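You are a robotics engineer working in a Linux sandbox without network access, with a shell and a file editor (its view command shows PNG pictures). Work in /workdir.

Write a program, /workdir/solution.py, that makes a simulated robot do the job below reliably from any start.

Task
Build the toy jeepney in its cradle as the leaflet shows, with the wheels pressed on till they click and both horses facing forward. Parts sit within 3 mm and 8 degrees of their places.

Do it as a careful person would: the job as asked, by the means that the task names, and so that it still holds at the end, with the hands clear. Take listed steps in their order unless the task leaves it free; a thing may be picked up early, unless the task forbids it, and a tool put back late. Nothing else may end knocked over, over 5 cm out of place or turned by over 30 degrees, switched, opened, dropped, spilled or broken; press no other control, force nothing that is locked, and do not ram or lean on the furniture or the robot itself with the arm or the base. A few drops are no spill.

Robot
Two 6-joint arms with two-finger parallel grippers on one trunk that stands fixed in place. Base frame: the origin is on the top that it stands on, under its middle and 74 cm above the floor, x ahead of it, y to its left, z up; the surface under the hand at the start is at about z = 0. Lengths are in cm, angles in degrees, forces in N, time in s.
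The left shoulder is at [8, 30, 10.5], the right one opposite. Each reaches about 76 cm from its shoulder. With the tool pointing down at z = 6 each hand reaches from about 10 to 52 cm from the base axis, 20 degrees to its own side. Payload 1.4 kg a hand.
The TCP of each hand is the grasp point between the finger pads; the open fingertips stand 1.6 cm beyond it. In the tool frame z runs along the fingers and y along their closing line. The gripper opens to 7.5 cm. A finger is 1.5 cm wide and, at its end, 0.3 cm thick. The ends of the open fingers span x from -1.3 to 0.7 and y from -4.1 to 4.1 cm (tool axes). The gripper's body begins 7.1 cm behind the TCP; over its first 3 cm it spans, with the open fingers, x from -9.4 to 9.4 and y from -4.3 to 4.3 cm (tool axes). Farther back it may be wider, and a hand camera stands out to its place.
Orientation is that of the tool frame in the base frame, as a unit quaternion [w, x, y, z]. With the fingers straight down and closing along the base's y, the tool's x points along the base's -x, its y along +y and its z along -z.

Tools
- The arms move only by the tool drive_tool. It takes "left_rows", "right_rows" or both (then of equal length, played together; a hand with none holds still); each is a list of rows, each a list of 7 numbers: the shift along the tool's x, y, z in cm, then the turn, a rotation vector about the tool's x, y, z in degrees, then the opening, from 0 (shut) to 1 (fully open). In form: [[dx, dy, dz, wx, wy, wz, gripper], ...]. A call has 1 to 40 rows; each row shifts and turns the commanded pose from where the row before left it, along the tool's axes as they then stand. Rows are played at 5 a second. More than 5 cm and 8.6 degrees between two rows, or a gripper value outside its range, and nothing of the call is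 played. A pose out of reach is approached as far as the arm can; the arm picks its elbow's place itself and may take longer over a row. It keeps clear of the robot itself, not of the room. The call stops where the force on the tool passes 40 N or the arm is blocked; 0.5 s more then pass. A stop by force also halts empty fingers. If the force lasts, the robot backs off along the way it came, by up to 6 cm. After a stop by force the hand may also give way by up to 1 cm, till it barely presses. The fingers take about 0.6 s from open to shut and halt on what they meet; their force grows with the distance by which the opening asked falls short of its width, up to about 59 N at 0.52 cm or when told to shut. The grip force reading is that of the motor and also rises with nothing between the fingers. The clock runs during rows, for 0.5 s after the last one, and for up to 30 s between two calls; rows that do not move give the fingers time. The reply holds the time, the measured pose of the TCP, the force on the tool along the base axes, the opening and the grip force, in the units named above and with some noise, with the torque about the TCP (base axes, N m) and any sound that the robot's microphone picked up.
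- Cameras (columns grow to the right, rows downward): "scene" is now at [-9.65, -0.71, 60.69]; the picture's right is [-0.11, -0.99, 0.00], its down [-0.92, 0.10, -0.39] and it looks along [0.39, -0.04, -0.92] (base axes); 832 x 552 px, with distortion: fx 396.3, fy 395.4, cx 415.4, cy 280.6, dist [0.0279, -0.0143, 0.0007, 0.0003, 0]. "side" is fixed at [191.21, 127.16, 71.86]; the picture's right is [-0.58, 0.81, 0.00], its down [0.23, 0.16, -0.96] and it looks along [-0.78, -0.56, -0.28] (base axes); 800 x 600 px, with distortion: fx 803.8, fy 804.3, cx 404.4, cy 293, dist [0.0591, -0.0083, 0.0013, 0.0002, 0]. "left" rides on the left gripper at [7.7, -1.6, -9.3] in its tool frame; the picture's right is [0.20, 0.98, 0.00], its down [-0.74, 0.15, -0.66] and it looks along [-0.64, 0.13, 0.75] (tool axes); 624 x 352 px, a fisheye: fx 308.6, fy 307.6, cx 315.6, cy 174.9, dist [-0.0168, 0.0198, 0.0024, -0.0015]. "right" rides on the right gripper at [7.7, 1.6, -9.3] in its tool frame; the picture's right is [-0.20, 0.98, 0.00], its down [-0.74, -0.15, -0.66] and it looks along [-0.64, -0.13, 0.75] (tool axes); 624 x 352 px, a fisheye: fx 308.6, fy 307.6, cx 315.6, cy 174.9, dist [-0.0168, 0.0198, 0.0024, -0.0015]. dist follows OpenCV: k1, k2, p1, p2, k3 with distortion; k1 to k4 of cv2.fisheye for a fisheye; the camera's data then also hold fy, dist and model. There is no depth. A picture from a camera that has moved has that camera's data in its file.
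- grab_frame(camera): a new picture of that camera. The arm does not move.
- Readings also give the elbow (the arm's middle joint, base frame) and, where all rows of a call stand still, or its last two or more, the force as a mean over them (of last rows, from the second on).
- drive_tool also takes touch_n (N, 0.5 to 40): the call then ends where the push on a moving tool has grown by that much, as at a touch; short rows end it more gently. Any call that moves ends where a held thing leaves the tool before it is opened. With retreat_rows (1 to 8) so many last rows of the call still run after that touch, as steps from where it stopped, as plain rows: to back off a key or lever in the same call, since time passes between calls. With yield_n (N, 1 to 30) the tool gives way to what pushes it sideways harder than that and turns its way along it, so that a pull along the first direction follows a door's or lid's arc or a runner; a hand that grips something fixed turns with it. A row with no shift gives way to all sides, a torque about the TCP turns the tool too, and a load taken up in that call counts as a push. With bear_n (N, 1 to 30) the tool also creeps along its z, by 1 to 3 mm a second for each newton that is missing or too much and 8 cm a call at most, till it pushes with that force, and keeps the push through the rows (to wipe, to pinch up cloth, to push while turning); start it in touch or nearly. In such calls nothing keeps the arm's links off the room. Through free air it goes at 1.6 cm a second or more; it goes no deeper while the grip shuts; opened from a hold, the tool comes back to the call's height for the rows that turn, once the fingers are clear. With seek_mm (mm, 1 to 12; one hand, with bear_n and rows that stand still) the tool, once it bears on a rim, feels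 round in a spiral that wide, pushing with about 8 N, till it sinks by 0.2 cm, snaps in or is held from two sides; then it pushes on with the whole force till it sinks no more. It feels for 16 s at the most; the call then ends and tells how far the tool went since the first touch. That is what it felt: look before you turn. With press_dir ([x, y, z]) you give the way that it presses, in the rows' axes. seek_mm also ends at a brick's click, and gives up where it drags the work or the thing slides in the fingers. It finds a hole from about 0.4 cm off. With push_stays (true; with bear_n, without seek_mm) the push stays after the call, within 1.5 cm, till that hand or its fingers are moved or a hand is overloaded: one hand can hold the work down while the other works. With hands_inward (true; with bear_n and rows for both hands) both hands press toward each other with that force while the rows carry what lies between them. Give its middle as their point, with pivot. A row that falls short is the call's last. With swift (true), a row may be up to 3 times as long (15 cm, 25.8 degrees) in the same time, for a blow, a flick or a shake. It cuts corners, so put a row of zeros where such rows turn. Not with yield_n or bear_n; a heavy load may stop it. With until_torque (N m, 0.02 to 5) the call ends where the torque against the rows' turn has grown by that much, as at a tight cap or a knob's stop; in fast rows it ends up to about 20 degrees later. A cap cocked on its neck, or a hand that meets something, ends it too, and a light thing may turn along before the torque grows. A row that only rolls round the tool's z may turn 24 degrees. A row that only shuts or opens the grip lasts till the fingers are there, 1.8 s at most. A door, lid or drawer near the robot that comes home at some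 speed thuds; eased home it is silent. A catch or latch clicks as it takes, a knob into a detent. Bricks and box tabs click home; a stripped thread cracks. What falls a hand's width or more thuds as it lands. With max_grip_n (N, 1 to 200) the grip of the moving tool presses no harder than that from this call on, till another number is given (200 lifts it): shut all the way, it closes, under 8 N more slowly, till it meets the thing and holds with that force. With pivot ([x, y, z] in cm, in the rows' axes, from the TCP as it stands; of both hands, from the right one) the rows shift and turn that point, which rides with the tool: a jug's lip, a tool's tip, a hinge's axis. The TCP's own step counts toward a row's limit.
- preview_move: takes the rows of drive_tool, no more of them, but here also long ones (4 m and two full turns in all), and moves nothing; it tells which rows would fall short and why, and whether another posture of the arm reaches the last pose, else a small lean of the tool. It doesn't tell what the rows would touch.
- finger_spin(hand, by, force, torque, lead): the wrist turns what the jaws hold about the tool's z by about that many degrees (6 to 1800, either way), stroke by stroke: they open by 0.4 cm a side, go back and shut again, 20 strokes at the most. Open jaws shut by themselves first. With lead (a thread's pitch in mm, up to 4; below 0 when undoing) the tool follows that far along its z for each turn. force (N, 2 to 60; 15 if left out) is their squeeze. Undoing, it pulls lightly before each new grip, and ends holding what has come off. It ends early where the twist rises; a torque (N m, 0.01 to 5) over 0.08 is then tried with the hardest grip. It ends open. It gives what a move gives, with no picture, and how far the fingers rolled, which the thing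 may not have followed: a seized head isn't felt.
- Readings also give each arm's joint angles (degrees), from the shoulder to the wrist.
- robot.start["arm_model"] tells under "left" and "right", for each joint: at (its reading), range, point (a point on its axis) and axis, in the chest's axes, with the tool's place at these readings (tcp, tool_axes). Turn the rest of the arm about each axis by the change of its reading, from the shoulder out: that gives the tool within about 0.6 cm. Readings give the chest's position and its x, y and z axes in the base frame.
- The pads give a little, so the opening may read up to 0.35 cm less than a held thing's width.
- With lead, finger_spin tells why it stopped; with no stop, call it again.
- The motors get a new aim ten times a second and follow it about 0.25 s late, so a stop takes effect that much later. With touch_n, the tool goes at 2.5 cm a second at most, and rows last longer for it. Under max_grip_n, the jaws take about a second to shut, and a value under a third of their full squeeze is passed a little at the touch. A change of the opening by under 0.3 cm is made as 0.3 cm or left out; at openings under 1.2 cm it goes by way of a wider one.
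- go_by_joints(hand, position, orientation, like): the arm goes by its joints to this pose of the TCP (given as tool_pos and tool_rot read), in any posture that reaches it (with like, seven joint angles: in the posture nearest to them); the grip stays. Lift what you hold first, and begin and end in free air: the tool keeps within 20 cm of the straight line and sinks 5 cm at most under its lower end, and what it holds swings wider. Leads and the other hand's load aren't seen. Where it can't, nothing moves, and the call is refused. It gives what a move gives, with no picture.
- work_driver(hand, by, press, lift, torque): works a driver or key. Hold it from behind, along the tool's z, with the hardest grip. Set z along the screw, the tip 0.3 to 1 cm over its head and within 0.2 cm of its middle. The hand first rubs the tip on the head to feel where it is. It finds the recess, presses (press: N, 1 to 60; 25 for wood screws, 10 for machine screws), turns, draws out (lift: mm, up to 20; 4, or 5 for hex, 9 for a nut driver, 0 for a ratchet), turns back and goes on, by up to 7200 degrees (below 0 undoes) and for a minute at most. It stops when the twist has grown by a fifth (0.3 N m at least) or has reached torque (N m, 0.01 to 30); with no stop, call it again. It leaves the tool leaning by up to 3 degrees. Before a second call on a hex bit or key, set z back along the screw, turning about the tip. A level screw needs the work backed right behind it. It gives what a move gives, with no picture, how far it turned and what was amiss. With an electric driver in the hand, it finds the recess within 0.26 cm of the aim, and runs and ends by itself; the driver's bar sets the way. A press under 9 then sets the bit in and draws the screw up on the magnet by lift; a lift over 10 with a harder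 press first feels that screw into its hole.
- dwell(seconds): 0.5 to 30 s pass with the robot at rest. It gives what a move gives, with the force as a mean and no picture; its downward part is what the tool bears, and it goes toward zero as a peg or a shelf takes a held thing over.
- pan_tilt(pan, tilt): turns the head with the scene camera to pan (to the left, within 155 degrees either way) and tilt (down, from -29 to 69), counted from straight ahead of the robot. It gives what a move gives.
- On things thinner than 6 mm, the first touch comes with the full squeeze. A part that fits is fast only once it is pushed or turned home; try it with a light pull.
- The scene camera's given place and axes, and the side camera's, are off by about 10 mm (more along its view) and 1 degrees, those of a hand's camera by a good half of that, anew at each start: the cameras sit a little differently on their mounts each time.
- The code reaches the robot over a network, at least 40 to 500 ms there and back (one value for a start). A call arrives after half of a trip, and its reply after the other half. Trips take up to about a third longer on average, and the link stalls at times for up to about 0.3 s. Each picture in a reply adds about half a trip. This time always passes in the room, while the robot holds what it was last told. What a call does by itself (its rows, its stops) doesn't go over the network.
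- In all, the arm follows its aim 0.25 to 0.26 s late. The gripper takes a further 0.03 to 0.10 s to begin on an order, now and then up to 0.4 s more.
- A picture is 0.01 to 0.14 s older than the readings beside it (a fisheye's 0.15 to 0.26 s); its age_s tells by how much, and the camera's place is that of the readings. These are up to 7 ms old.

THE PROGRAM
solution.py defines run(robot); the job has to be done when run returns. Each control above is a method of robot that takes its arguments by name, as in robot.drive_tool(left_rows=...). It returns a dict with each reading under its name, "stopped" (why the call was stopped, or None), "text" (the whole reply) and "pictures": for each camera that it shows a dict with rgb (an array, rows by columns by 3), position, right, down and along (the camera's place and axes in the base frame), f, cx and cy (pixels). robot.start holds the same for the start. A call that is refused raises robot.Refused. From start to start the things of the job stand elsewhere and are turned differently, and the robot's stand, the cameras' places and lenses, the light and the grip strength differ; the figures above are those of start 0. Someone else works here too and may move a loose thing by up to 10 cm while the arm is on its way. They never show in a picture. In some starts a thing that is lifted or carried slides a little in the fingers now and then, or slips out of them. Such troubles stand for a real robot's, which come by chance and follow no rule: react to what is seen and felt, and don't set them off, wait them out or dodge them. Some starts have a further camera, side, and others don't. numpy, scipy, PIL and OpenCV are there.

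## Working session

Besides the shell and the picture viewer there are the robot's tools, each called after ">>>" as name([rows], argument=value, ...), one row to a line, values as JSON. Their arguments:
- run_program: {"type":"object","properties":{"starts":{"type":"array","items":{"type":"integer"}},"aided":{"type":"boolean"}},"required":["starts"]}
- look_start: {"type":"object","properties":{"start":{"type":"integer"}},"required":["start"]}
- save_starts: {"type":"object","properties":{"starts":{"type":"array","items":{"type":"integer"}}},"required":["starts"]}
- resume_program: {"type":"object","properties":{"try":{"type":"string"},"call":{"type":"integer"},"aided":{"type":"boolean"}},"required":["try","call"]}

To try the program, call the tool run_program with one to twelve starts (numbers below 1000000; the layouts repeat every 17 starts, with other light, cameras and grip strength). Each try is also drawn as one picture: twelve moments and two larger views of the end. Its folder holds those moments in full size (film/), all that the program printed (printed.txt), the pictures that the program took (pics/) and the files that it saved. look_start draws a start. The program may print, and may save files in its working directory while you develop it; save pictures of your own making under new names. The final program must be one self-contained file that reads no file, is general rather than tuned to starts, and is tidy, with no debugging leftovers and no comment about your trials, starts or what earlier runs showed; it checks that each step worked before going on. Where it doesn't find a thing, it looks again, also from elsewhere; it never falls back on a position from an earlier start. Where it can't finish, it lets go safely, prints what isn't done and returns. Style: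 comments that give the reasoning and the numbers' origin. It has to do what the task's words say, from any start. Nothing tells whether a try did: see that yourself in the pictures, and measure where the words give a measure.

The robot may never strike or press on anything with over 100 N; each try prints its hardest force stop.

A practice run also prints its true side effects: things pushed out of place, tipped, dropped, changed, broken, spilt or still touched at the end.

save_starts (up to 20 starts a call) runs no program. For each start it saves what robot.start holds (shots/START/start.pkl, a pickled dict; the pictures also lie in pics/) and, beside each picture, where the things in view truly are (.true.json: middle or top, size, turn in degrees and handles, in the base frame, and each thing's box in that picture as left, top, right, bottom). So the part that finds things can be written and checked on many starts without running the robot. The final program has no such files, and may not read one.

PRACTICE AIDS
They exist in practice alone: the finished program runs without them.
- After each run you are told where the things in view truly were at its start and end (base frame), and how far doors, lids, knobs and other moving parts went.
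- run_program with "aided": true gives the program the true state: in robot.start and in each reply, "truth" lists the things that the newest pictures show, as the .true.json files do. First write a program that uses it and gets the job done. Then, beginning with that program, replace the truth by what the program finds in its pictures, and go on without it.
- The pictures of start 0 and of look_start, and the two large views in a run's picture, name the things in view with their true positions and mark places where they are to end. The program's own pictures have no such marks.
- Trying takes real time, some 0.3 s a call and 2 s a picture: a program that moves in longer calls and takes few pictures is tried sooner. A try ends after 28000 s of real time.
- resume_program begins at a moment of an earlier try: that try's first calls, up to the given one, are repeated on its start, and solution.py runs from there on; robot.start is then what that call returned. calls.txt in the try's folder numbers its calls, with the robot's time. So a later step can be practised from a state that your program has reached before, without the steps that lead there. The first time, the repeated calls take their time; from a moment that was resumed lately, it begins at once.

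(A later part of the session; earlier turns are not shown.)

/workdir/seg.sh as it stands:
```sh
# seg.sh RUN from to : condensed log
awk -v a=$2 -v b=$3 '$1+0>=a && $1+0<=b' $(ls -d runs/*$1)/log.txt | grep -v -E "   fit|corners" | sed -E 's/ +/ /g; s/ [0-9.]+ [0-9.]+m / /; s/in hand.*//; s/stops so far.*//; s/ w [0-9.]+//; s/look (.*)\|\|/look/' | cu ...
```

```bash
cd /workdir && bash seg.sh 023_start207 44 135 230
```

```text
 44 look hand 0.80/0.4/692, chassis 0.67/2.6/861, wheel 0.97/1.4/209, left board 0.79/0.8/757, sign 0.84/0.5/118 
 44 MOVE windscreen left cost 10.9 grip 0.00 -2.84 5.73 | -110.4 110.4 29.6 skew 0 0 0 to table
 45 l rows 8 lag -0.06 -0.30 -0.10 | 0.1 -0.1 -0.1 F 1 -1 1 
 46 look true 8.7 10.5 3.9 yaw -11 err -0.06 0.06 -0.07
 47 l rows 4 lag 0.04 -0.33 0.11 | 0.1 0.0 0.2 F -8 3 -3 
 48 look true 8.7 10.5 3.9 yaw -11 err -0.06 0.05 -0.06
 49 l rows 5 lag 0.06 -0.22 0.25 | -0.0 -0.0 0.4 F 1 -1 1 
 50 l rows 2 lag -0.01 -0.17 0.25 | -0.0 -0.0 0.1 F -8 2 -0 
 50 gripped 0.62 of 0.66 off 0.03 -0.15 -0.14 | 0.1 0.0 0.1
 50 board 5.72 1.03 -25.00 -10.00 1.33 -50.00 -10.00 2.65 0.00 0.00
 51 l rows 15 lag 0.71 0.56 -0.15 | -0.8 1.7 1.5 F 7 -2 4 
 52 l rows 5 lag 0.01 -0.02 0.01 | 0.1 0.1 0.2 F 4 -2 -0 
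 53 look true 4.9 8.2 5.1 yaw -21 err -0.01 -0.10 -0.05
 54 l rows 32 lag -0.27 0.09 0.19 | 0.0 -0.5 0.3 F 2 -3 1 
 55 look true -16.4 -33.6 5.7 yaw 164 err 0.06 -0.25 0.14
 56 l rows 4 lag -0.03 -0.00 0.15 | 0.2 -0.1 -0.1 F -0 1 2 
 57 l rows 4 lag -0.01 0.10 0.09 | 0.1 0.2 -0.2 F -0 -0 1 
 57 seated 0.12 0.08 0.85 | 0.3 -0.1 -0.1 
 58 l rows 3 lag -0.10 0.14 0.00 | -0.1 -0.2 -0.0 F 2 -2 0 
 58 seated 0.05 -0.08 0.39 | -0.4 -0.2 0.0 
 59 l rows 3 lag -0.01 0.20 0.11 | -0.2 -0.1 0.1 F 3 -2 7 
 59 seated 0.07 0.03 0.19 | 0.0 -0.1 0.1 
 60 l rows 3 lag 0.08 0.28 0.31 | -0.2 0.2 0.5 F 2 1 10 
 60 seated 0.09 0.01 0.10 | 0.3 -0.2 0.3 
 61 l rows 2 lag -0.01 -0.01 0.14 | 0.2 0.2 0.1 F 2 4 6 
 62 l rows 8 lag -0.14 0.06 -0.23 | 0.2 0.2 0.1 F 0 1 -2 
 63 look true -16.6 -33.8 3.1 yaw 165 err 0.02 -0.32 0.02
 63 LEFT windscreen 0.07 0.06 0.07 | 0.7 0.6 0.2
 63 MOVE wheel left cost 3.4 grip 0.00 0.05 0.90 | -127.3 127.3 0.0 skew 0 0 0 to chassis
 64 l rows 27 lag 0.13 0.04 -0.02 | -0.3 0.4 -0.3 F -7 -1 -1 
 65 look true -3.9 10.7 3.0 yaw -21 err -0.03 -0.08 -0.03
 65 SETBACK the wheel can't be taken as planned
 65 MOVE wheel left cost 13.0 grip 0.00 -0.39 0.73 | -110.4 110.4 29.6 skew 0 0 0 to left board
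 66 l rows 13 lag -0.21 -0.02 0.21 | -0.0 -0.2 -0.0 F 2 -1 1 
 67 look true -3.9 10.7 3.0 yaw -21 err -0.02 -0.07 -0.03
 68 l rows 4 lag -0.11 -0.01 0.17 | 0.3 0.0 0.2 F -1 0 0 
 69 look true -3.9 10.7 3.0 yaw -21 err -0.03 -0.06 -0.02
 70 l rows 5 lag -0.11 -0.03 0.15 | 0.3 0.0 0.2 F -3 -0 2 
 71 l rows 2 lag -0.14 -0.01 0.12 | 0.3 0.0 -0.1 F -2 1 2 
 71 gripped 4.28 of 4.36 off 0.03 0.03 0.06 | 0.0 0.0 0.2
 72 l rows 5 lag -0.05 -0.09 -0.18 | 0.2 0.1 0.1 F 1 0 -2 
 73 look true -3.9 10.8 4.2 yaw -21 err -0.06 0.01 0.01
 74 l rows 6 lag -0.29 -0.14 -0.09 | 0.3 -0.4 0.0 F 4 -1 0 
 75 look true -12.2 13.5 5.3 yaw -25 err -0.06 -0.12 0.05
 76 l rows 4 lag -0.03 -0.10 0.18 | 0.3 -0.1 0.2 F -0 -0 2 
 77 look true -11.9 13.8 4.5 yaw -31 err -0.11 -0.11 0.02
 78 l rows 2 lag -0.11 -0.10 0.12 | 0.0 0.0 0.2 F -5 -0 -0 
 79 l rows 2 lag 0.09 -0.03 0.11 | -0.0 0.3 0.0 F 2 0 0 
 80 l rows 2 lag -0.21 -0.07 -0.04 | 0.1 -0.0 -0.3 F 1 0 -2 
 80 hover -0.04 -0.19 0.77 | -0.3 0.2 -0.3 
 81 l rows 6 lag -0.13 -0.11 0.22 | 0.2 -0.3 -0.2 F -0 0 2 
 81 peck -0.06 -0.06 0.54 | -0.2 0.1 0.2 aim 0.00 0.00 0.00 
 82 l rows 3 lag -0.07 -0.17 0.14 | 0.2 -0.2 -0.0 F -0 -0 1 
 82 seated -0.05 0.09 0.17 | 0.0 -0.1 0.2 
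 83 l rows 3 lag 0.01 -0.18 0.16 | 0.2 -0.1 0.2 F 0 1 3 
 83 seated -0.02 0.06 0.01 | 0.1 -0.1 0.2 
 83 seated -0.02 0.06 0.01 | 0.1 -0.1 0.2 
 84 l rows 8 lag -0.10 -0.09 -0.14 | 0.0 0.1 -0.1 F -0 1 -2 
 85 look true -12.1 13.9 3.0 yaw -21 err -0.09 -0.20 0.03
 85 LEFT wheel -0.11 -0.00 0.04 | -0.4 -0.8 -0.2
 85 MOVE wheel left cost 7.8 grip -0.23 0.05 0.87 | -119.3 119.3 -15.7 skew 0 0 0 to chassis
 86 l rows 9 lag -0.05 -0.12 0.24 | 0.2 0.7 0.2 F -5 -2 -2 
 87 look true -12.1 13.9 3.0 yaw -21 err -0.07 -0.14 -0.01
 88 l rows 2 lag -0.06 -0.11 0.14 | 0.3 0.6 0.1 F -6 -2 -2 
 89 l rows 4 lag -0.17 -0.17 0.07 | 0.4 0.1 -0.4 F 2 1 2 
 90 look true -12.1 13.9 3.0 yaw -21 err -0.05 -0.15 -0.00
 91 l rows 5 lag -0.02 -0.17 0.09 | 0.3 -0.1 -0.4 F -0 1 1 
 92 l rows 2 lag -0.05 -0.08 -0.06 | 0.2 0.1 -0.1 F 3 0 3 
 92 gripped 4.28 of 4.36 off -0.12 -0.12 0.14 | 0.1 0.1 -0.3
 93 l rows 5 lag -0.02 -0.22 -0.17 | 0.2 0.1 0.0 F 4 0 -1 
 94 look true -12.1 13.8 4.3 yaw -24 err -0.06 -0.14 0.02
 95 l rows 12 lag 0.07 -0.24 0.27 | -0.2 -0.1 -0.1 F -10 1 -1 
 96 look true 6.6 7.4 3.9 yaw -26 err -0.11 -0.03 -0.02
 97 l rows 4 lag 0.11 -0.32 0.33 | -0.0 -0.1 -0.1 F 9 2 4 
 98 look true 7.0 6.6 3.0 yaw -24 err -0.00 -0.01 0.07
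 99 l rows 2 lag 0.20 -0.40 0.41 | 0.4 0.5 -0.1 F 8 2 7 
 100 l rows 2 lag 0.28 -0.47 0.45 | 0.8 1.0 -0.2 F -2 2 4 
 101 l rows 2 lag 0.14 -0.26 0.42 | 0.3 0.5 -0.3 F -6 1 2 
 101 hover 0.22 1.20 0.01 | -0.4 -0.5 -0.2 
 102 l rows 6 lag 0.43 0.08 0.36 | -0.6 0.9 -0.3 F 9 2 6 
 102 peck 0.37 0.86 0.02 | 0.3 -0.9 0.1 aim 0.00 0.00 0.00 
 103 l rows 2 lag 0.94 0.19 0.33 | -1.1 2.2 -0.3 F -6 3 0 
 103 press 10 0.72 0.13 -0.01 -0.02 0.17 0.19 -0.03
 104 l rows 2 lag 0.17 0.02 0.20 | -0.1 0.3 0.1 F -8 1 -1 
 105 l rows 8 lag 0.51 0.42 0.25 | -1.6 1.1 0.0 F 9 2 5 
 105 peck 0.55 0.96 -0.02 | 0.2 -1.4 0.5 aim -0.00 -0.00 -0.02 
 106 l rows 3 lag 0.98 0.46 0.20 | -1.6 2.2 -0.1 F -5 3 -1 
 106 press 10 0.69 0.26 0.07 -0.01 -0.33 0.50 0.07
 107 l rows 2 lag 0.21 -0.02 0.11 | -0.4 0.4 0.1 F 5 -0 0 
 108 l rows 8 lag 0.38 0.55 0.23 | -1.9 0.6 -0.1 F 9 -1 5 
 108 peck 0.42 0.82 0.01 | -0.4 -1.0 -0.1 aim -0.00 -0.00 -0.02 
 109 l rows 3 lag 1.28 0.65 0.16 | -2.1 2.9 -0.2 F 10 1 3 
 109 press 10 0.58 0.24 0.07 -0.02 -0.34 0.23 -0.04
 110 l rows 2 lag 0.22 0.08 0.19 | -0.3 0.5 0.1 F -8 1 -2 
 111 l rows 3 lag 0.05 0.28 0.26 | -1.1 0.2 0.1 F 0 -1 3 
 112 look true 7.1 6.3 3.0 yaw -14 err -0.07 0.02 0.05
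 113 l rows 2 lag -0.03 0.26 0.30 | -0.9 0.1 0.4 F -9 1 -0 
 114 l rows 2 lag -0.10 0.20 0.32 | -0.8 -0.2 0.6 F -1 -1 5 
 115 l rows 2 lag -0.25 0.19 0.30 | -0.7 -0.5 0.6 F -10 1 0 
 115 hover -0.02 1.20 0.00 | -0.4 0.1 -0.1 
 116 l rows 6 lag 0.13 0.28 0.30 | -1.2 -0.3 0.2 F 8 0 6 
 116 peck 0.09 0.97 0.02 | 0.3 -0.4 -0.3 aim 0.00 0.00 0.02 
 117 l rows 3 lag 0.89 0.39 0.25 | -1.4 2.1 0.0 F 9 1 5 
 117 press 10 0.52 0.45 0.05 -0.03 -0.29 0.40 0.09
 118 l rows 2 lag 0.15 -0.04 0.05 | -0.4 0.3 -0.0 F -9 1 -2 
 119 l rows 8 lag 0.07 0.25 0.29 | -1.2 -0.1 -0.1 F 11 0 3 
 119 peck -0.06 0.91 0.03 | 0.4 -0.2 -0.4 aim -0.08 -0.00 0.05 
 120 l rows 2 lag 0.47 0.32 0.21 | -1.3 1.3 -0.2 F -3 2 3 
 120 press 10 0.73 0.18 0.01 0.04 -0.10 -0.03 0.11
 121 l rows 2 lag 0.13 0.03 0.10 | -0.1 0.1 0.2 F 7 -0 3 
 122 l rows 8 lag 0.09 0.27 0.48 | -1.3 -0.3 -0.1 F 7 2 9 
 122 peck 0.02 0.93 -0.07 | 0.0 -0.2 -0.3 aim 0.05 0.00 -0.25 
 123 l rows 3 lag 0.71 0.48 0.45 | -1.2 1.7 -0.4 F 3 2 6 
 123 press 10 0.53 0.40 -0.07 -0.04 -0.49 0.33 0.20
 124 l rows 2 lag 0.18 0.18 0.22 | -0.3 0.5 -0.1 F -8 1 -4 
 125 l rows 3 lag 0.01 0.29 0.16 | -1.0 0.2 -0.0 F 9 -1 5 
 126 look true 7.1 6.7 3.0 yaw -29 err -0.01 0.03 0.11
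 127 l rows 2 lag 0.15 0.17 0.19 | -0.3 0.4 -0.1 F 6 -0 2 
 128 l rows 2 lag 0.06 0.15 0.09 | -0.3 0.2 -0.1 F -8 1 -2 
 129 l rows 2 lag 0.07 0.10 0.17 | -0.3 -0.0 -0.1 F -10 1 -2 
 129 hover -0.13 1.35 0.33 | -0.2 0.0 -0.1 
 130 l rows 7 lag 0.20 0.04 0.05 | -0.3 0.1 -0.5 F 10 -0 2 
 130 peck -0.07 0.72 0.13 | 0.2 -0.0 -0.4 aim -0.04 -0.00 0.27 
 131 l rows 3 lag 0.94 0.16 -0.04 | -0.6 2.3 -0.4 F 8 2 2 
 131 press 10 0.54 0.18 0.00 0.02 -0.11 -0.06 -0.10
 132 l rows 2 lag 0.16 -0.05 0.02 | -0.1 0.3 0.1 F -7 1 -1 
 133 l rows 8 lag 0.35 0.11 0.42 | -1.0 0.5 -0.5 F 9 0 6 
 133 peck -0.00 0.88 0.02 | 0.5 -0.6 -0.1 aim 0.05 0.00 -0.27 
 134 l rows 3 lag 0.95 0.25 0.35 | -1.2 2.4 -0.1 F 8 2 6 
 134 press 10 0.48 0.40 0.01 -0.01 -0.17 0.36 -0.42
 135 l rows 2 lag 0.18 -0.01 0.10 | -0.2 0.3 0.1 F 2 -0 -1 
```

```bash
cd /workdir && bash seg.sh 023_start204 226 325 200 | grep -v " rows " | head -90
```

```text
 226 look true -21.0 -2.4 1.3 yaw -42 err -0.04 -0.12 -0.05
 226 LEFT sign 0.07 -0.06 -0.01 | -0.7 0.5 -0.3
 226 early horse 0.24 0.24
 226 early horse 0.20 0.20
 226 MOVE panel right cost 2.4 grip 0.10 0.00 5.90 | 180.0 0.0 -0.0 skew 0 0 0 to chassis
 229 look true -3.6 -25.3 3.9 yaw 2 err 0.11 0.01 -0.05
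 232 look true -3.6 -25.3 3.9 yaw 2 err 0.12 0.02 -0.05
 234 gripped 0.61 of 0.66 off 0.01 0.07 0.02 | -0.3 -0.1 -0.3
 236 look true -3.8 -25.3 5.2 yaw 2 err 0.24 0.02 -0.06
 238 look true 4.0 -3.3 10.9 yaw -1 err 2.37 0.04 -0.16
 240 look true 1.8 -3.6 9.6 yaw 0 err 2.29 0.09 -0.22
 242 hover -0.53 -0.02 1.39 | 0.1 3.2 0.1 
 243 peck -0.60 -0.00 0.78 | 0.0 3.0 -0.2 aim 0.00 0.00 0.00 
 244 seated -0.45 0.02 0.65 | 0.0 3.0 -0.3 
 245 seated 0.33 0.03 0.34 | 0.1 0.1 0.1 
 246 seated 0.36 -0.00 0.29 | 0.1 -0.3 0.1 
 249 hover -0.52 0.14 1.41 | 0.0 3.0 0.2 
 250 peck -0.45 0.14 1.03 | 0.1 2.8 0.2 aim -0.00 0.15 0.00 
 251 peck -0.35 -0.26 0.92 | -0.1 2.7 0.1 aim 0.00 -0.17 -0.00 
 252 seated -0.44 -0.27 0.74 | -0.2 2.7 -0.1 
 253 seated -0.49 -0.21 0.57 | 0.1 2.8 -0.2 
 254 seated 0.32 -0.02 0.30 | 0.3 0.8 0.2 
 255 seated 0.49 -0.09 0.22 | 0.3 -1.1 0.2 
 256 hover -0.48 0.06 1.47 | 0.1 3.0 -0.1 
 258 look true 1.3 -3.5 9.6 yaw 0 err 2.51 0.09 -0.29
 260 hover -0.53 0.02 1.45 | 0.0 3.3 0.2 
 261 peck -0.45 0.00 0.83 | -0.1 2.7 0.1 aim -0.00 0.02 0.00 
 262 seated -0.55 0.02 0.62 | -0.1 2.8 0.1 
 263 seated 0.48 0.03 0.32 | 0.4 -0.1 0.2 
 264 seated 0.33 0.01 0.26 | 0.1 -0.7 0.0 
 267 hover -0.52 0.30 1.45 | 0.1 3.0 0.2 
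 268 peck -0.51 0.23 1.00 | 0.2 3.0 0.4 aim -0.00 0.26 0.00 
 269 seated -0.36 0.27 0.78 | -0.0 2.6 0.1 
 270 seated -0.49 0.26 0.52 | -0.0 3.1 0.0 
 271 seated 0.27 0.18 0.46 | 0.0 0.3 0.1 
 272 seated 0.27 0.12 0.44 | -0.1 -0.3 0.1 
 275 hover -0.54 -0.33 1.43 | -0.0 2.9 0.1 
 276 peck -0.60 -0.39 0.88 | 0.3 3.2 0.1 aim 0.00 -0.28 -0.00 
 277 seated -0.46 -0.37 0.76 | 0.2 2.7 -0.4 
 278 seated 0.32 -0.35 0.40 | -0.2 0.2 0.3 
 279 seated 0.30 -0.44 0.32 | -0.3 -0.5 0.3 
 282 hover -0.51 0.07 1.50 | 0.0 3.0 0.0 
 284 look true 1.6 -3.4 9.7 yaw 1 err 2.44 -0.01 -0.19
 285 hover -0.47 0.01 1.43 | -0.1 2.8 -0.3 
 286 peck -0.54 -0.01 0.67 | -0.1 3.0 0.1 aim -0.00 0.05 0.00 
 287 seated 0.24 0.11 0.25 | 0.2 0.6 0.1 
 288 seated 0.25 0.04 0.27 | 0.1 -0.5 0.2 
 290 look true 2.1 -3.5 8.3 yaw 1 err 2.06 -0.02 -0.67
 290 LEFT panel -0.02 -0.07 -0.24 | -1.3 0.4 -0.0
 292 look true 2.1 -3.5 8.3 yaw 1 err 0.10 0.07 -0.16
 292 LEFT panel -2.07 0.08 0.28 | -0.1 2.1 -0.7
 294 look true 2.1 -3.5 8.3 yaw 1 err 0.09 0.05 -0.12
 294 LEFT panel -2.10 0.07 0.32 | -0.0 2.6 -0.2
 294 SETBACK the panel does not sit right
 294 MOVE panel left cost 0.4 grip -0.40 0.00 5.81 | 0.0 160.0 0.0 skew 0 0 0 to chassis
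 297 look true 2.1 -3.5 8.3 yaw 1 err 0.10 0.08 -0.14
 299 look true 2.1 -3.5 8.3 yaw 1 err 0.09 0.02 -0.09
 301 look true 2.1 -3.5 8.3 yaw 1 err 0.08 0.01 -0.08
 303 gripped 0.61 of 0.66 off -0.08 0.10 -0.08 | -0.1 0.0 -0.1
 305 look true 2.4 -3.5 9.7 yaw 1 err -0.05 -0.03 -0.02
 307 look true 4.4 -3.7 11.3 yaw 1 err -0.07 -0.05 -0.02
 309 look true 4.5 -3.4 9.2 yaw 0 err -0.05 -0.07 -0.03
 312 hover 0.52 -0.02 1.46 | -0.0 -3.0 -0.1 
 313 peck 0.40 0.02 0.86 | 0.1 -3.0 -0.1 aim 0.00 0.00 0.00 
 314 seated 0.52 0.08 0.73 | 0.2 -3.2 -0.1 
 315 seated 0.40 -0.03 0.58 | -0.1 -2.0 0.0 
 316 seated 0.27 -0.16 0.38 | -0.6 -0.7 0.0 
 318 look true 4.5 -3.5 8.3 yaw 0 err -0.35 -0.05 -0.08
 318 LEFT panel 0.12 -0.03 0.36 | -0.0 -2.2 0.2
 318 SETBACK no free way
 318 MOVE panel left cost 0.7 grip -3.85 0.00 5.87 | 0.0 170.0 0.0 skew 0 0 0 to chassis
 320 look true 4.5 -3.5 8.3 yaw 0 err -0.17 -0.04 -0.10
 323 look true 4.5 -3.5 8.3 yaw 0 err -0.11 -0.03 -0.11
 325 gripped 0.61 of 0.66 off 0.06 -0.20 0.22 | -0.1 0.2 0.4
```

```bash
cd /workdir && bash seg.sh 023_start217 376 500 200 | grep -v " rows " | head -110
```

```text
 376 look true 5.7 -34.7 0.4 yaw 34 err -0.10 -0.07 0.07
 376 LEFT sign -0.14 0.04 0.04 | -0.4 -1.0 -0.4
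 376 MOVE sign left cost 12.0 grip -1.63 0.00 2.06 | 0.0 120.0 0.0 skew 0 0 0 to roof
 378 look true 5.7 -34.7 0.4 yaw 34 err -0.11 0.04 -0.02
 380 look true 5.7 -34.7 0.4 yaw 34 err -0.10 0.08 -0.05
 383 look true 5.7 -34.7 0.4 yaw 34 err -0.10 0.08 -0.05
 385 gripped 5.1 of 5.12 off -0.03 0.29 0.05 | -0.1 0.1 0.0
 387 look true 5.9 -34.9 1.6 yaw -43 err -0.13 0.11 -0.03
 389 look true -4.5 -0.1 15.4 yaw 180 err 0.04 -0.06 0.03
 391 look true -4.0 0.0 14.1 yaw 180 err 0.08 0.02 -0.13
 391 hover -0.05 -0.01 1.07 | -0.0 0.6 0.0 
 392 peck 0.28 -0.11 0.49 | 0.5 -0.4 -0.2 aim 0.00 0.00 0.00 
 393 seated 0.27 0.00 0.45 | 0.4 -1.3 -0.2 
 397 hover -0.19 -0.01 0.90 | -0.3 0.3 0.1 
 399 look true -4.0 0.0 14.0 yaw 180 err 0.07 -0.05 -0.07
 402 hover -0.01 0.08 1.13 | -0.0 -0.2 0.1 
 403 peck 0.15 -0.03 0.49 | 0.2 -0.8 -0.4 aim -0.02 -0.00 0.00 
 404 seated 0.23 0.01 0.50 | 0.3 -1.2 -0.5 
 405 hover -0.07 0.05 1.06 | -0.3 -0.0 -0.0 
 407 look true -3.9 0.1 14.1 yaw 179 err 0.00 -0.02 -0.03
 410 hover -0.08 -0.01 1.02 | 0.1 0.2 -0.0 
 411 peck 0.15 -0.02 0.53 | 0.3 -1.1 -0.3 aim -0.09 0.00 0.00 
 413 look true -4.0 0.0 14.1 yaw 180 err -0.01 -0.04 -0.12
 414 hover -0.18 0.04 1.10 | 0.0 0.1 0.1 
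 415 peck -0.06 -0.08 0.48 | -0.1 0.0 -0.4 aim -0.10 0.02 0.00 
 416 seated 0.07 0.01 0.46 | 0.1 -0.7 -0.7 
 418 hover -0.18 0.06 1.01 | -0.3 0.2 -0.0 
 420 look true -4.0 0.2 13.9 yaw 180 err -0.05 -0.04 -0.04
 422 hover -0.16 0.12 1.10 | 0.2 -0.1 -0.1 
 423 peck 0.13 0.13 0.49 | -0.2 -0.8 0.1 aim -0.13 0.10 0.00 
 424 seated 0.13 0.22 0.49 | 0.5 -0.7 -0.3 
 426 hover -0.20 0.08 1.11 | -0.2 0.2 0.1 
 428 look true -4.1 0.1 14.0 yaw 179 err -0.03 -0.03 -0.10
 431 hover -0.09 0.13 1.16 | 0.3 0.0 -0.0 
 432 peck -0.33 -0.04 -0.02 | -0.4 0.4 0.1 aim -0.18 0.08 0.00 
 433 seated -0.16 0.11 0.01 | 0.2 -0.0 0.1 
 435 look true -4.0 0.2 12.9 yaw 180 err 0.01 -0.04 -0.11
 435 LEFT sign -1.39 0.15 -0.11 | 0.6 0.1 -3.6
 437 look true -4.0 0.2 12.9 yaw 180 err 0.04 -0.04 -0.10
 437 LEFT sign -1.22 0.11 -0.09 | -0.0 -0.9 -0.5
 439 look true -4.0 0.2 12.9 yaw 180 err -0.01 -0.02 -0.06
 439 LEFT sign -1.24 0.11 -0.07 | -0.1 -1.0 -0.4
 439 SETBACK the sign does not sit right
 439 MOVE sign left cost 2.0 grip -0.40 0.00 2.51 | 0.0 160.0 -0.0 skew 0 0 0 to roof
 441 look true -4.0 0.2 12.9 yaw 180 err 0.01 -0.01 -0.05
 443 look true -4.0 0.2 12.9 yaw 180 err 0.01 -0.00 -0.04
 445 gripped 5.1 of 5.12 off -0.19 0.09 0.12 | -0.2 0.3 0.2
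 447 look true -3.9 0.2 14.3 yaw 180 err -0.10 0.07 0.07
 449 look true -3.0 -0.1 15.5 yaw 179 err -0.07 -0.04 0.03
 451 look true -2.8 -0.1 14.1 yaw 180 err -0.07 0.00 0.07
 454 hover 0.08 0.10 1.08 | -0.1 -0.3 0.0 
 455 peck 0.12 -0.13 0.55 | -0.0 -0.2 -0.1 aim 0.00 0.00 0.00 
 457 look true -2.5 0.0 14.0 yaw 179 err -0.12 0.01 0.05
 460 hover -0.13 0.08 0.97 | 0.3 -0.0 -0.0 
 461 peck -0.14 0.07 0.14 | -0.2 -0.2 0.0 aim -0.04 0.04 0.00 
 462 seated -0.03 0.05 0.25 | -0.1 -0.3 -0.1 
 464 look true -2.6 0.2 12.9 yaw 180 err -0.14 -0.02 0.02
 464 LEFT sign -0.14 0.06 0.02 | 0.3 0.4 0.5
 466 look true 4.4 0.1 11.9 yaw 0 err 0.00 -0.03 -0.05
 466 LEFT roof 1.06 0.14 -0.01 | 1.0 0.4 -0.5
 468 look true 4.4 0.1 11.9 yaw 0 err -0.04 0.05 -0.01
 468 LEFT roof 1.02 0.20 0.03 | 0.4 0.1 -0.2
 471 astray 3.12
 471 look true 4.4 0.1 11.9 yaw 0 err -0.06 0.02 -0.00
 471 LEFT roof 1.00 0.17 0.04 | 0.6 0.1 -0.4
 471 WRONG roof
 471 MOVE roof left cost 0.5 grip 0.90 0.00 2.96 | 0.0 160.0 0.0 skew 0 0 0 to chassis
 474 look true 4.4 0.1 11.9 yaw 0 err -0.03 -0.00 0.00
 477 look true 4.4 0.1 11.9 yaw 0 err -0.03 -0.01 0.01
 479 gripped 3.94 of 3.86 off -0.14 0.04 -0.02 | -0.2 0.1 0.0
 480 look true 4.4 0.1 12.0 yaw 0 err 0.01 0.01 -0.07
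 486 look true 3.3 -0.1 11.9 yaw 0 err -0.12 0.02 0.10
 486 LEFT roof -0.12 -0.06 0.15 | -0.2 0.4 -0.4
 488 look true 3.3 -0.1 11.9 yaw 0 err -0.10 0.02 0.03
 488 LEFT roof -0.10 -0.05 0.08 | -0.1 0.1 -0.2
 490 look true 3.3 -0.1 11.9 yaw 0 err -0.19 0.04 -0.09
 490 LEFT roof -0.16 -0.04 -0.04 | -0.6 -1.0 -0.4
 492 look true 3.3 -0.1 11.9 yaw 0 err -0.12 0.01 -0.04
 492 LEFT roof -0.10 -0.07 0.01 | -0.6 -0.7 -0.4
 494 look true -3.7 -0.1 12.9 yaw 180 err -0.09 -0.03 0.02
 494 LEFT sign 0.07 -0.10 0.18 | -1.0 0.6 0.5
 496 look true -3.7 -0.1 12.9 yaw 180 err -0.07 0.05 -0.02
 496 LEFT sign 0.03 0.02 0.08 | 0.1 0.6 0.0
 496 MOVE horse left cost 0.4 grip -0.30 0.00 2.82 | 0.0 170.0 0.0 skew 0 0 0 to bonnet
 498 look true 5.0 -21.1 2.6 yaw -84 err -0.03 0.06 -0.04
```

```bash
cd /workdir && grep -n -i -E "trial|earlier run|showed|practice|truth|debug|aided|pickle|open\(|TODO|start [0-9]|layout|measured|trace" /tmp/tidy_023.py | cut -c1-200; sed -n 1,60p /tmp/tidy_023.py; python -m pyflakes /tmp/tidy_023.py 2>&1 | head
```

```text
192:# The kit, as measured from close pictures. Each part's frame has the jeepney's front towards -x
2117:        if self.built_in() and np.trace(world.belief.doubt(world.belief.between(shot.hand.camera, chassis)[1])[:3, :3]) > 0.6 ** 2:
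2436:        doubt = np.trace(self.world.belief.doubt(self.world.belief.between(arm.hand, part)[1])[:3, :3])
"""Builds the toy jeepney in its cradle, in the leaflet's order.

The arms' readings are off by more than the parts' play, so all fine work is steered by the hand
cameras: simple solid models of the fingers, the parts and their boards are matched with the
pictures, and one filter holds the poses of all things together with the arms' errors. For each part
a planner picks an arm, a grip and a free way, with a stop on the table if one grip can't do it. A
part counts as built in when it has clicked (wheels) or is seen to sit in its place after the hand
has left; else the step is planned afresh. At the end, all loosely seated parts are checked again.
"""
import collections
import contextlib
import functools
import itertools

import cv2
import numpy as np
from scipy.ndimage import minimum_filter
from scipy.optimize import linprog
from scipy.sparse.csgraph import dijkstra
from scipy.spatial import cKDTree
from scipy.spatial.distance import cdist
from scipy.spatial.transform import Rotation

# ----------------------------------------------------------------------------------------------
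# Poses are 4 x 4 matrices; lengths are in cm and angles in radians unless a name says degrees.
# ----------------------------------------------------------------------------------------------
DEG = np.pi / 180
UP = np.array([0.0, 0.0, 1.0])


def rot(v):
    return cv2.Rodrigues(np.asarray(v, float))[0]


def rotvec(R):
    return Rotation.from_matrix(R).as_rotvec()


def pose(R=None, p=(0, 0, 0)):
    T = np.eye(4)
    if R is not None:
        T[:3, :3] = R
    T[:3, 3] = p
    return T


def shift(x, y=None, z=None):
    return pose(None, x if y is None else (x, y, z))


def flat(x, y, yaw, z=0.0):
    return pose(rot([0, 0, yaw]), (x, y, z))


def inv(T):
    return pose(T[:3, :3].T, -T[:3, :3].T @ T[:3, 3])


def apply(T, P):
    return np.asarray(P) @ T[:3, :3].T + T[:3, 3]
python3.13: No module named pyflakes
```

```bash
cd /workdir && cat src/k_scout.py src/m_seat.py
```

```text
# ----------------------------------------------------------------------------------------------
# Looking for things.
# ----------------------------------------------------------------------------------------------
FOLDED = np.array([-20, 88, 79, 0]) * DEG       # shoulder to swing, with the hand high and near its foot
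IN_SLOT = spread((0.08, 0.08, 0.02), (1, 1, 2))
WHOLE_SCORE = 0.24      # the jeepney as a whole has so many edges that chance gives it about 0.2 at most


class Scout:
    """The arms, all the things, and the ways of finding out where these are."""

    def __init__(self, robot):
        self.world = World(robot.start)
        self.arms = {hand: Arm(robot, self.world, hand) for hand in self.world.hands.values()}
        self.left, self.right = self.arms.values()
        self.chassis = self.world.add("chassis")
        self.boards = {side: self.world.add(name + " board") for side, name in ((1, "left"), (-1, "right"))}
        self.leaflet = self.world.add("leaflet")
        self.missing = {self.leaflet}       # not worth another search until they are needed
        self.loose = [self.world.add(kind) for kind in ("roof", "bonnet", "bench", "bench", "sign")]
        self.roof, self.bonnet, *self.benches, self.sign = self.loose
        # The sign's slot in the right board is empty.
        self.stock = {side: [] for side in SIDES}
        for side, board in self.boards.items():
            for kind, T, _ in board_slots(side)[:5 if side > 0 else 4]:
                self.stock[side].append(self.world.add(kind))
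                self.stock[side][-1].put(board, T, IN_SLOT)

    def survey(self):
        """The left camera sweeps the table from high up, and all things are sought in its pictures.
        The fingers show in them too, open and nearly shut, which tells how the camera sits."""
        world, shots = self.world, []
        for arm in (self.right, self.left):
            with contextlib.suppress(Setback):
                arm.open_to(1.2)        # nothing is known yet, and open fingers sweep wider
                arm.travel(np.r_[arm.q[0], FOLDED, arm.q[5]])
        for slew in (78, 56, 34, 12, -10, -32, -54, -72):
            with contextlib.suppress(Setback):
                self.left.travel(np.array([slew, -18, 84, 80, 10, 95]) * DEG, OPEN if slew > 20 else 1.2)
            shots.append(self.left.shoot())
        for k in (2, 3, 1, 4):
            world.track(shots[k], self.left.hand)
        things = (self.chassis, *self.boards.values(), self.leaflet, *self.loose)
        sure = {thing: self.find_in(shots, thing) > 0.5 for thing in things}
        sure[self.sign] &= any(world.read_sign(shot, self.sign) for shot in shots if self.sign.known)
        self.to_present()
        for arm in self.arms.values():
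            arm.hand.parking = self.parking(arm)
        for thing in things:
            if not sure[thing] and thing is not self.leaflet:
                with contextlib.suppress(Setback):
                    self.search(thing, () if thing.known else shots)
                    if not thing.known:     # a part that is overlooked could be knocked over
                        self.search(thing)
        if self.chassis.known and not self.leaflet.known:
            with contextlib.suppress(Setback):
                self.find_in([self.view(apply(self.chassis.pose, (15, 0, 10)))], self.leaflet)

    def to_present(self):
        """To read an earlier picture, a hand is imagined where it was then; this undoes that."""
        for arm in self.arms.values():
            arm.to_present()

    def parking(self, arm):
        """A folded posture, to which the arm can swing freely, that points away from all the work.
        If there is room, the upper arm stands upright, lest its elbow be in the other arm's way."""
        q = np.array([np.r_[slew, FOLDED, 0] for slew in np.arange(-135, 136, 15) * DEG])
        work = np.array([thing.pose[:3, 3] for thing in self.world.things if thing.known] +
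                        [other.links.foot for other in self.arms if other is not arm.hand])
        away = cKDTree(work).query(arm.hand.links.forward(q)[0][:, :3, 3] * (1, 1, 0))[0]
        space = Space(self.world, arm.hand, OPEN)
        clear, now = space.clearance(q), np.abs(q[:, 0] - arm.q[0]).argmin()
        tightest = np.array([clear[min(k, now):max(k, now) + 1].min() for k in range(len(q))])
        folded = q[np.argmax(np.minimum(away, 35) + 10 * tightest - np.abs(q[:, 0]))]
        upright = folded + np.array([0, 22, -14, 0, 0, 0]) * DEG
        return upright if space.clearance(upright)[0] > 3.5 else folded

    def use(self, hand):
        """Gives the arm of that hand, with the other one out of its way."""
        for other in self.arms.values():
            if other.hand is not hand and np.abs(other.q - other.hand.parking).max() > 0.1:
                other.travel(other.hand.parking)
        return self.arms[hand]

    def find_in(self, shots, thing, near=None):
        """Seeks a thing afresh in these pictures, anywhere or near a place. Gives the score."""
        side = next((side for side, board in self.boards.items() if board is thing), 0)

        def where(place):
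            if self.chassis.known:      # the boards flank it, and the leaflet stands behind it
                x, y, _ = apply(inv(self.chassis.pose), [*place, 0])
                if side * y < 0 or (thing is self.leaflet and np.hypot(x - 30, y) > 25):
                    return False
            return near is None or np.linalg.norm(place - near[:2]) < 16
        # A board is sought together with its wheels and panel, which tell its ends apart.
        carried = [solid for part in self.world.things if part.holder is thing and part.kind in ("wheel", "panel")
                   for solid in moved(part.shape.solids, part.local)]
        # The bonnet is too squat to be knocked over: it tumbles only by a fall.
        turns = TUMBLED.get(thing.kind, ()) if thing.handled or thing is not self.bonnet else ()
        rests = [resting(thing.kind, turn) for turn in [(0, 0, 0), *turns]]
        score = self.world.find(thing, shots, rests, Shape(thing.shape.solids + carried), where)
        if score and thing is self.leaflet and self.chassis.known and (inv(self.chassis.pose) @ thing.pose)[0, 0] < 0.9:
            thing.local, score = None, 0        # it has to face the jeepney
        if score and thing in self.loose and self.may_lean(thing):
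            thing.loosen(spread((0.3, 0.3, 0.5), (8, 8, 2)))
        if score:
            self.world.track_in(shots, thing)
        self.to_present()
        return score

    def may_lean(self, thing):
        """A thing that seems to touch another may lie on it."""
        skin = apply(thing.pose, thing.shape.skin)
        return gaps(skin, np.zeros(len(skin)), self.world.bodies([thing])).min() < 0.5

    def vantage(self, place, without=(), eyes=(), facing=None):
        """An arm and a posture with a clear view of the place, from elsewhere than these `eyes`,
        and if possible of a face with the normal `facing`."""
        options, bodies = [], self.world.bodies(without)
        aim = np.array([0, -np.sin(12 * DEG), np.cos(12 * DEG)])      # the fingers fill the lower half
        for hand, arm in self.arms.items():
            slew = np.arctan2(*(place - hand.links.foot)[1::-1])
            q = np.array([(slew, 0, np.pi / 2, (90 - lean) * DEG, 0, roll * DEG)
                          for lean in (-25, -5, 15, 35, 55) for roll in (-100, -60, -25, 0, 25, 60, 100)])
            cameras = np.tile(hand.links.forward(q)[0] @ hand.camera.local, (4, 1, 1))
            distance, sight = np.repeat([20, 25, 32, 42], len(q)), cameras[:, :3, :3] @ aim
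            cameras[:, :3, 3] = place - distance[:, None] * sight
            q, room = hand.postures(cameras @ inv(hand.camera.local))
            clear = Space(self.world, hand, OPEN, other_parked=True).clearance(q)
            hidden = cast([(shape, shift(-place) @ T) for shape, T in bodies], -sight)[0] < distance
            cost = distance / 8 + 5 * (1 + sight[:, 2]) + 0.4 * np.abs(q - arm.q).sum(1) + 20 * hidden
            cost += sum(6 * ramp(sight @ unit(place - eye), 0.8, 1) for eye in eyes)
            cost += 2 * (arm is self.right) + 10 * (arm.load is not None)
            cost += 0 if facing is None else 10 * ramp(np.abs(sight @ facing), 0.65, 0.3)
            options += [(cost[k], len(options) + k, arm, q[k]) for k in np.flatnonzero((room > 0.05) & (clear > 2.5))]
        if not options:
            raise Setback("no view of the place")
        return min(options, key=lambda option: option[0])[2:]

    def view(self, place, without=(), eyes=(), facing=None):
        arm, q = self.vantage(place, without, eyes, facing)
        self.use(arm.hand).travel(q, None if arm.load else OPEN)
        return arm.shoot()

    def study(self, shot, *things):
        """Follows the things and what holds them; tells for each whether it is where it should be.
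        The fingers and the jeepney so far serve as landmarks, the clearest first, as a scrap of an edge
        may be taken for its neighbour. Loose things close by are checked too: they may have been moved."""
        world, found = self.world, {}
        if shot.width > 0.3:        # shut fingers hide each other's edges
            world.track(shot, shot.hand)
        self.take_bearings(shot)
        asked = [link for thing in things for link in thing.chain if link.known]
        distance = {thing: np.linalg.norm(thing.pose[:3, 3] - shot.hand.camera.pose[:3, 3])
                    for thing in world.things if thing.known and thing not in asked}
        marks = [thing for thing in self.built_in() if thing.kind != "horse" and distance.get(thing, np.inf) < 28]
        for thing in sorted(marks + [self.chassis] * self.chassis.known, key=lambda thing: -world.clearness(shot, thing)):
            found[thing] = world.follow(shot, thing) if thing is self.chassis else world.track(shot, thing)
        for thing in asked:
            if thing not in found:
                found[thing] = world.follow(shot, thing)
        for thing in things[:1]:
            if thing in (self.bonnet, self.roof) and thing in found and self.faces_the_other_way(shot, thing):
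                found[thing] = world.track(shot, thing)
        for thing in distance:
            if thing.holder is None and thing not in (self.leaflet, self.chassis) and distance[thing] < 35:
                thing.lost = world.follow(shot, thing) is False and distance[thing] < 28
        trace("look", self, shot, things, found)
        return found

    def take_bearings(self, shot):
        """In a new posture a camera may be centimetres off. Any one part of the jeepney could then be
        matched with the wrong ones of its many parallel edges, so it is first matched as a whole."""
        world, chassis = self.world, self.chassis
        shot.hand.stand_at(shot.q, shot.width)
        if self.built_in() and np.trace(world.belief.doubt(world.belief.between(shot.hand.camera, chassis)[1])[:3, :3]) > 0.6 ** 2:
            world.track(shot, chassis, world.match(shot, chassis, chassis.noise(spread(0.15, 0.5)), self.built_in()), WHOLE_SCORE)

    def built_in(self):
        return [thing for thing in self.world.things if thing.known and self.chassis in thing.chain[:-1]]

    def inspect(self, part, eyes=(), facing=None):
        """A picture for judging a part. The jeepney should show within 3 mm of where it is expected.
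        If it does not, the arm is known less well than it was thought to be, and the part is not to blame."""
        middle, chassis = apply(part.pose, part.shape.centre), self.chassis
        shot = self.view(middle, [part], eyes, facing)
        if chassis in part.chain:
            match = self.world.match(shot, chassis, chassis.noise(spread(0.6, 1.2)), self.built_in())
            expected, seen = (apply(T @ inv(chassis.pose), middle) for T in (match.scene[0][1], match.pose))
            astray = np.linalg.norm(np.cross(seen, unit(expected)))
            if match.score > WHOLE_SCORE and astray > 0.4:
                trace("astray", astray)
                shot.hand.loosen(spread(astray, astray))
        return shot

    def faces_the_other_way(self, shot, thing):
        """From afar, the two ends of the bonnet or the roof look alike. A close picture tells them
        apart, by 0.08 or more of the score; the belief is then set right."""
        if isinstance(thing.holder, Hand) or thing.tumbled or any(other.holder is thing for other in self.world.things):
            return False
        believed = self.world.match(shot, thing)
        thing.turn(HALF_TURN)
        turned = self.world.match(shot, thing, thing.noise(NUDGED[0]))
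        if turned.score > max(0.45, believed.score + 0.06) and turned.amount > believed.amount + 50:
            thing.loosen(NUDGED[0])
            return True
        thing.turn(HALF_TURN)
        return False

    def look(self, arm, *things):
        return self.study(arm.shoot(), *things)

    def shown(self, shot, places):
        """Which of the places a picture shows, from near enough to find a small part there."""
        shot.hand.stand_at(shot.q, shot.width)
        seen, scene = apply(inv(shot.hand.camera.pose), places), self.world.scene(shot.hand)
        self.arms[shot.hand].to_present()
        distance = np.linalg.norm(seen, axis=1)
        return shot.view.shows(shot.view.project(seen), 25) & (distance < 55) & (cast(scene, unit(seen))[0] > distance - 2)

    def keep_above(self, thing):
        """A lost thing may be anywhere within 10 cm. The arms rise above all that room; it is given."""
        top = 7.5 if thing in self.boards.values() else 4.5
        fence = [(Shape([rod((0, 0), thing.shape.radius + 10, 2, 0, top, ANY)]), shift(thing.pose[:3, 3] * (1, 1, 0)))]
        for hand, arm in self.arms.items():
            space = Space(self.world, hand, OPEN)
            q = np.array([arm.q, *space.exits(arm.q)])
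            centres, radii = arm_balls(hand, q, OPEN)
            free = np.array([gaps(balls, radii, fence).min() > 1 for balls in centres])
            if not free[0] and (free & (space.clearance(q) > 1)).any():
                arm.travel(q[np.argmax(free & (space.clearance(q) > 1))])
        return fence

    def search(self, thing, shots=()):
        """Seeks a thing that is lost, or not sure; `shots` have been searched for it in vain."""
        thing.lost = True
        self.missing.discard(thing)
        with self.world.fence(self.keep_above(thing) if thing.placed else []):
            if not any(self.spotted(shot, thing) for shot in self.sweep(thing, shots)):
                self.missing.add(thing)

    def sweep(self, thing, shots):
        """Pictures of where the thing was, from two sides, then of what none has shown, nearest first."""
        grid = np.array([(x, y, 1.5) for x in range(-25, 71, 6) for y in range(-45, 96, 6)])
        places = grid[self.world.on_table(grid, -12)]
        start = apply(thing.pose, thing.shape.centre) if thing.placed else places.mean(0)
        # What has fallen lies on top of what is there, but not on the robot or the leaflet.
        start[2] = max(start[2], min(heights(self.world.bodies(), start[None])[0], 12))
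        places[:, 2] += heights(self.world.bodies(), places)
        places = places[heights(self.world.fixtures + [(t.shape, t.pose) for t in [self.leaflet] if t.known], places) < 1]
        places = places[np.argsort(np.linalg.norm(places - start, axis=1))]
        unseen, eyes = np.ones(len(places), bool), []
        for shot in shots:
            unseen &= ~self.shown(shot, places)
        for k in range(16):
            place = start if k < 2 and thing.placed else places[unseen.argmax()]
            unseen &= np.linalg.norm(places - place, axis=1) > 1
            try:
                shot = self.view(place + RANDOM.normal(0, (2, 2, 0)), eyes=eyes[-1:])    # no two searches alike
            except Setback:
                continue
            eyes.append(shot.hand.camera.pose[:3, 3])
            unseen &= ~self.shown(shot, places)
            unseen |= not unseen.any()
            yield shot

    def spotted(self, shot, thing):
        """Whether the picture shows a lost thing: in its slot after all, or else somewhere else."""
        self.study(shot, *thing.chain[-2:-1])
        if thing.holder is not None:
            thing.lost = False
            for _ in range(2 * thing.known):
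                if self.world.follow(shot, thing):
                    return True
                thing.put(thing.holder, thing.home, IN_SLOT)        # a false match may have led the belief astray
        if thing.kind == "horse":
            return self.find_horse(shot, thing)
        return bool(self.find_in([shot], thing)) and self.confirm(thing, shot)

    def find_horse(self, shot, horse):
        """One picture can't tell how a horse lies. So the likeliest patch is looked at from four
        sides, at last broadside, as long as it goes on looking like one."""
        horse.lost, shots, eyes = True, [], []
        patches = sorted(self.world.blobs(shot, horse), key=lambda patch: -patch[0])[:5]
        fits = [self.world.fit_horse([shot], np.r_[place, horse.shape.centre[2]]) for _, place in patches]
        score, T = max(fits, key=lambda fit: fit[0], default=(0, None))
        while score > GOOD_SCORE and len(shots) < 4:
            self.to_present()
            middle = apply(T, horse.shape.centre)
            shots.append(self.view(middle, (), eyes, T[:3, 1] if len(shots) > 1 else None))
            self.study(shots[-1])
            eyes.append(shots[-1].hand.camera.pose[:3, 3])
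            score, T = self.world.fit_horse(shots, middle)
        if score > GOOD_SCORE:
            horse.put(None, T, spread((0.2, 0.2, 0.03), (1, 1, 4)))
            self.world.track_in(shots, horse)
        self.to_present()
        return horse.known

    def confirm(self, thing, shot):
        """A find counts if it was seen well and whole, or else if a look from elsewhere bears it out.
        A sign has to be read: other yellow things look like it, and it may be upside down."""
        middle, eyes, is_sign = apply(thing.pose, thing.shape.centre), [shot.hand.camera.pose[:3, 3]], thing is self.sign
        corners = apply(inv(shot.hand.camera.pose) @ thing.pose, thing.shape.skin)
        whole = shot.view.shows(shot.view.project(corners), 10).all() and np.linalg.norm(middle - eyes[0]) < 30
        well_seen = whole and self.world.match(shot, thing).score > 0.62
        if well_seen and not self.may_lean(thing) and (not is_sign or self.world.read_sign(shot, thing)):
            return True
        second = self.view(middle, [thing], eyes, thing.pose[:3, 0] if is_sign else None)
        enough = 0.45 if thing in self.boards.values() else 0.7     # a board's edges are faint
        as_expected = self.study(second, thing)[thing] and self.world.match(second, thing).score > enough
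        if as_expected or self.find_in([second], thing, middle):
            well_seen &= bool(self.world.track(shot, thing))
            if is_sign and not any(self.world.read_sign(picture, thing) for picture in (second, shot)):
                thing.lost = not (well_seen and thing.pose[2, 2] > 0.8)
        self.to_present()
        return thing.known


# ----------------------------------------------------------------------------------------------
# Bringing a held part into its seat. The play there is 1.5 mm, and friction leaves the arm about
# as far from where it is sent. So the part pecks at the seat, and each miss improves the next aim.
# ----------------------------------------------------------------------------------------------
def likeliest_hole(misses, sight, across, play):
    """The offset to try next, given those at which the part has met the rim; `across` projects onto
    the ways in which it can miss. Pictures err by 1 mm, and by 1.5 mm more along the line of sight."""
    errors = np.random.default_rng(0).standard_t(4, (250, 4))
    spots = (0.1 * errors[:, :3] + 0.15 * errors[:, 3:] * sight) @ across
    spots = np.vstack([sign * spots[np.linalg.norm(spots, axis=1) < 0.5] for sign in SIDES])
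    chance = np.prod(1 - 0.9 * ramp(cdist(spots, misses @ across), 1.3 * play, 0.7 * play), axis=1)
    return spots[(ramp(cdist(spots, spots), 1.6 * play, 0.4 * play) @ chance).argmax()]


# How high the rim or the pegs stand over a seat, if not the 0.72 cm of most slots.
SEAT_DEPTH = {"roof": 0.55, "sign": 0.6, "bench": 0.82, "bonnet": 0.82}


class Seating:
    def __init__(self, arm, seat):
        self.arm, self.seat, self.part, self.way = arm, seat, arm.load, unit(way_out_of(seat))
        self.on_axle = abs(self.way @ UP) < 0.5
        self.depth, self.play = (1.05, 0.19) if self.on_axle else (SEAT_DEPTH.get(self.part.kind, 0.72), 0.15)
        self.above = max(self.depth + 0.35, 1.1)
        self.aside, self.misses, self.lead, self.hovers = np.zeros(3), [], None, False
        # The camera sees a panel edge-on and can't tell well where its ends are. So it goes in toe
        # first, slides up to the slot's end and then lowers its heel, as one does by hand.
        on_chassis = seat.holder is not None and seat.holder.kind == "chassis"
        self.toe_first = on_chassis and self.part.kind == "panel"
        self.toe = toe = np.array([7.46 * np.sign(self.part.local[0, 0]) * self.toe_first, 0, 0])
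        self.heel_up = shift(toe - 0.5 * unit(toe)) @ pose(rot(3 * DEG * np.cross(UP, unit(toe)))) @ shift(-toe)
        # Such a panel can't miss lengthwise, and nor can the roof.
        lengthwise = seat_pose(seat)[:3, 0] * (on_chassis and self.part.kind in ("panel", "roof"))
        self.across = np.eye(3) - np.outer(self.way, self.way) - np.outer(lengthwise, lengthwise)

    def aim(self, gap, stance=None):
        """The tool's pose with the part `gap` cm short of its seat."""
        stance = self.heel_up if stance is None else stance
        return shift(gap * self.way + self.aside) @ seat_pose(self.seat) @ stance @ inv(self.part.local)

    def offset(self, q):
        """From the seat to the part, with the arm in this posture."""
        return apply(self.arm.hand.pose_at(q) @ self.part.local, self.toe) - apply(seat_pose(self.seat), self.toe)

    @property
    def short(self):
        return self.offset(self.arm.q) @ self.way

    def lower(self, to, stance=None):
        """Goes down in short steps, so as not to press hard on a rim. Gives how short it ends."""
        arm = self.arm
        for _ in range(6):
            before, step = self.short, min(self.short - to, 0.33)
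            if step < 0.12 or self.way @ arm.force > 12:
                break
            arm.glide(self.aim(before - step, stance), 0.2)
            trace("seated", self, arm, self.seat)
            if before - self.short < step / 3:
                break
        return self.short

    def lifted(self):
        """Commands that draw the part straight out and bring it over the present aim."""
        out = shift((self.above - self.short) * self.way) @ self.arm.hand.pose
        return [self.arm.command_for(T, self.lead) for T in (out, self.aim(self.above))]

    def hover(self):
        """Brings the part to rest over the present aim, and notes the arm's lead in free air."""
        self.arm.settle(self.aim(self.above - 0.05), 0.11)
        self.lead, self.hovers = self.arm.lead, True
        trace("hover", self, self.arm, self.seat)

    def peck(self):
        """One try; True if the part has gone home. Half of the arm's error at the rim is taken to
        come back the next time: the rest is chance."""
        arm, rise, self.hovers = self.arm, [self.arm.command] if self.hovers else self.lifted(), False
        arm.play(rise + between_poses(rise[-1], arm.command_for(self.aim(self.depth - 0.45), self.lead), 0.17, 1))
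        trace("peck", self, arm, self.seat)
        met, error, way = arm.q, arm.lead - self.lead, self.way @ arm.reading[:3, :3]
        seems_in = not self.on_axle and self.short < self.depth - 0.1
        if self.press() if self.on_axle else seems_in and self.go_home():
            return True
        self.misses.append(met)
        self.lead += 0.5 * (error - np.r_[way * (error[:3] @ way), 0, 0, 0])
        sight = unit(seat_pose(self.seat)[:3, 3] - arm.hand.camera.pose[:3, 3])
        self.aside = likeliest_hole(np.array([self.offset(q) for q in self.misses]), sight, self.across, self.play)
        if seems_in:        # where the tool was held up, the robot may have taken back its command
            arm.play(self.lifted())
            self.hover()
        return False

    def go_home(self):
        """Lowers the part to the bottom; False if it is held up, or has slid off the rim."""
        arm = self.arm
        if self.toe_first:
            if self.lower(0.2) > 0.47:
                return False
            slide = arm.line_to(shift(seat_pose(self.seat)[:3, :3] @ unit(self.toe) * 0.8) @ arm.hand.pose, 0.25)
            arm.play(slide + arm.line_to(self.aim(0.25, shift(0.3 * unit(self.toe))), 0.2, slide[-1]))
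            trace("seated", self, arm, self.seat)
        # Where the part has met the rim, that tells its height better than the pictures do.
        rim = max((self.offset(q) @ self.way for q in self.misses), default=0)
        # Bonnet and roof lie loose, so what stands on them is not pressed down.
        bottom = 0.08 if self.seat.holder.kind in ("bonnet", "roof") else -0.05
        if self.lower(bottom, np.eye(4)) > np.clip(max(rim - 0.45, self.depth - 0.42), 0.22, 0.45):
            return False
        astray = self.part.pose[:3, 3] - seat_pose(self.seat)[:3, 3] - self.aside
        if np.linalg.norm(astray @ self.across) > 0.5:
            return False
        if not self.toe_first:
            self.centre(self.aim(self.short + 0.1))
            trace("seated", self, arm, self.seat)
        return True

    def centre(self, T):
        """On its way down, friction leads the arm up to 2 mm aside. That is made up before letting go:
        nothing stops the roof lengthwise, and the play of parts that sit on other parts adds up."""
        middle = apply(self.part.local, self.part.shape.centre)
        for _ in range(5 if self.part.kind == "roof" else 2):
            if np.linalg.norm((apply(T, middle) - apply(self.arm.hand.pose, middle))[:2]) > 0.07:
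                self.arm.glide(T, 0.2)

    def press(self):
        """Pushes a wheel along its axle, harder and harder, until it is heard to click. Grip and cradle
        give 0.3 mm a newton or more; a wheel that stays shorter than that has missed the axle's tip,
        and a harder push would only tilt the chassis."""
        arm, unloaded, clicks = self.arm, self.arm.reading, self.arm.clicks
        for newtons, within in ((10, 0.25), (16, 0.15), (22, 0), (28, -0.15), (34, 0)):
            stopped = arm.lean(newtons, -self.way, unloaded)
            trace("press", newtons, self.short, untwist(inv(unloaded) @ arm.reading) / spread(1, 1))
            if stopped or arm.clicks > clicks or not -1.2 < self.short < within:
                break
        arm.relax()
        return arm.clicks > clicks
```

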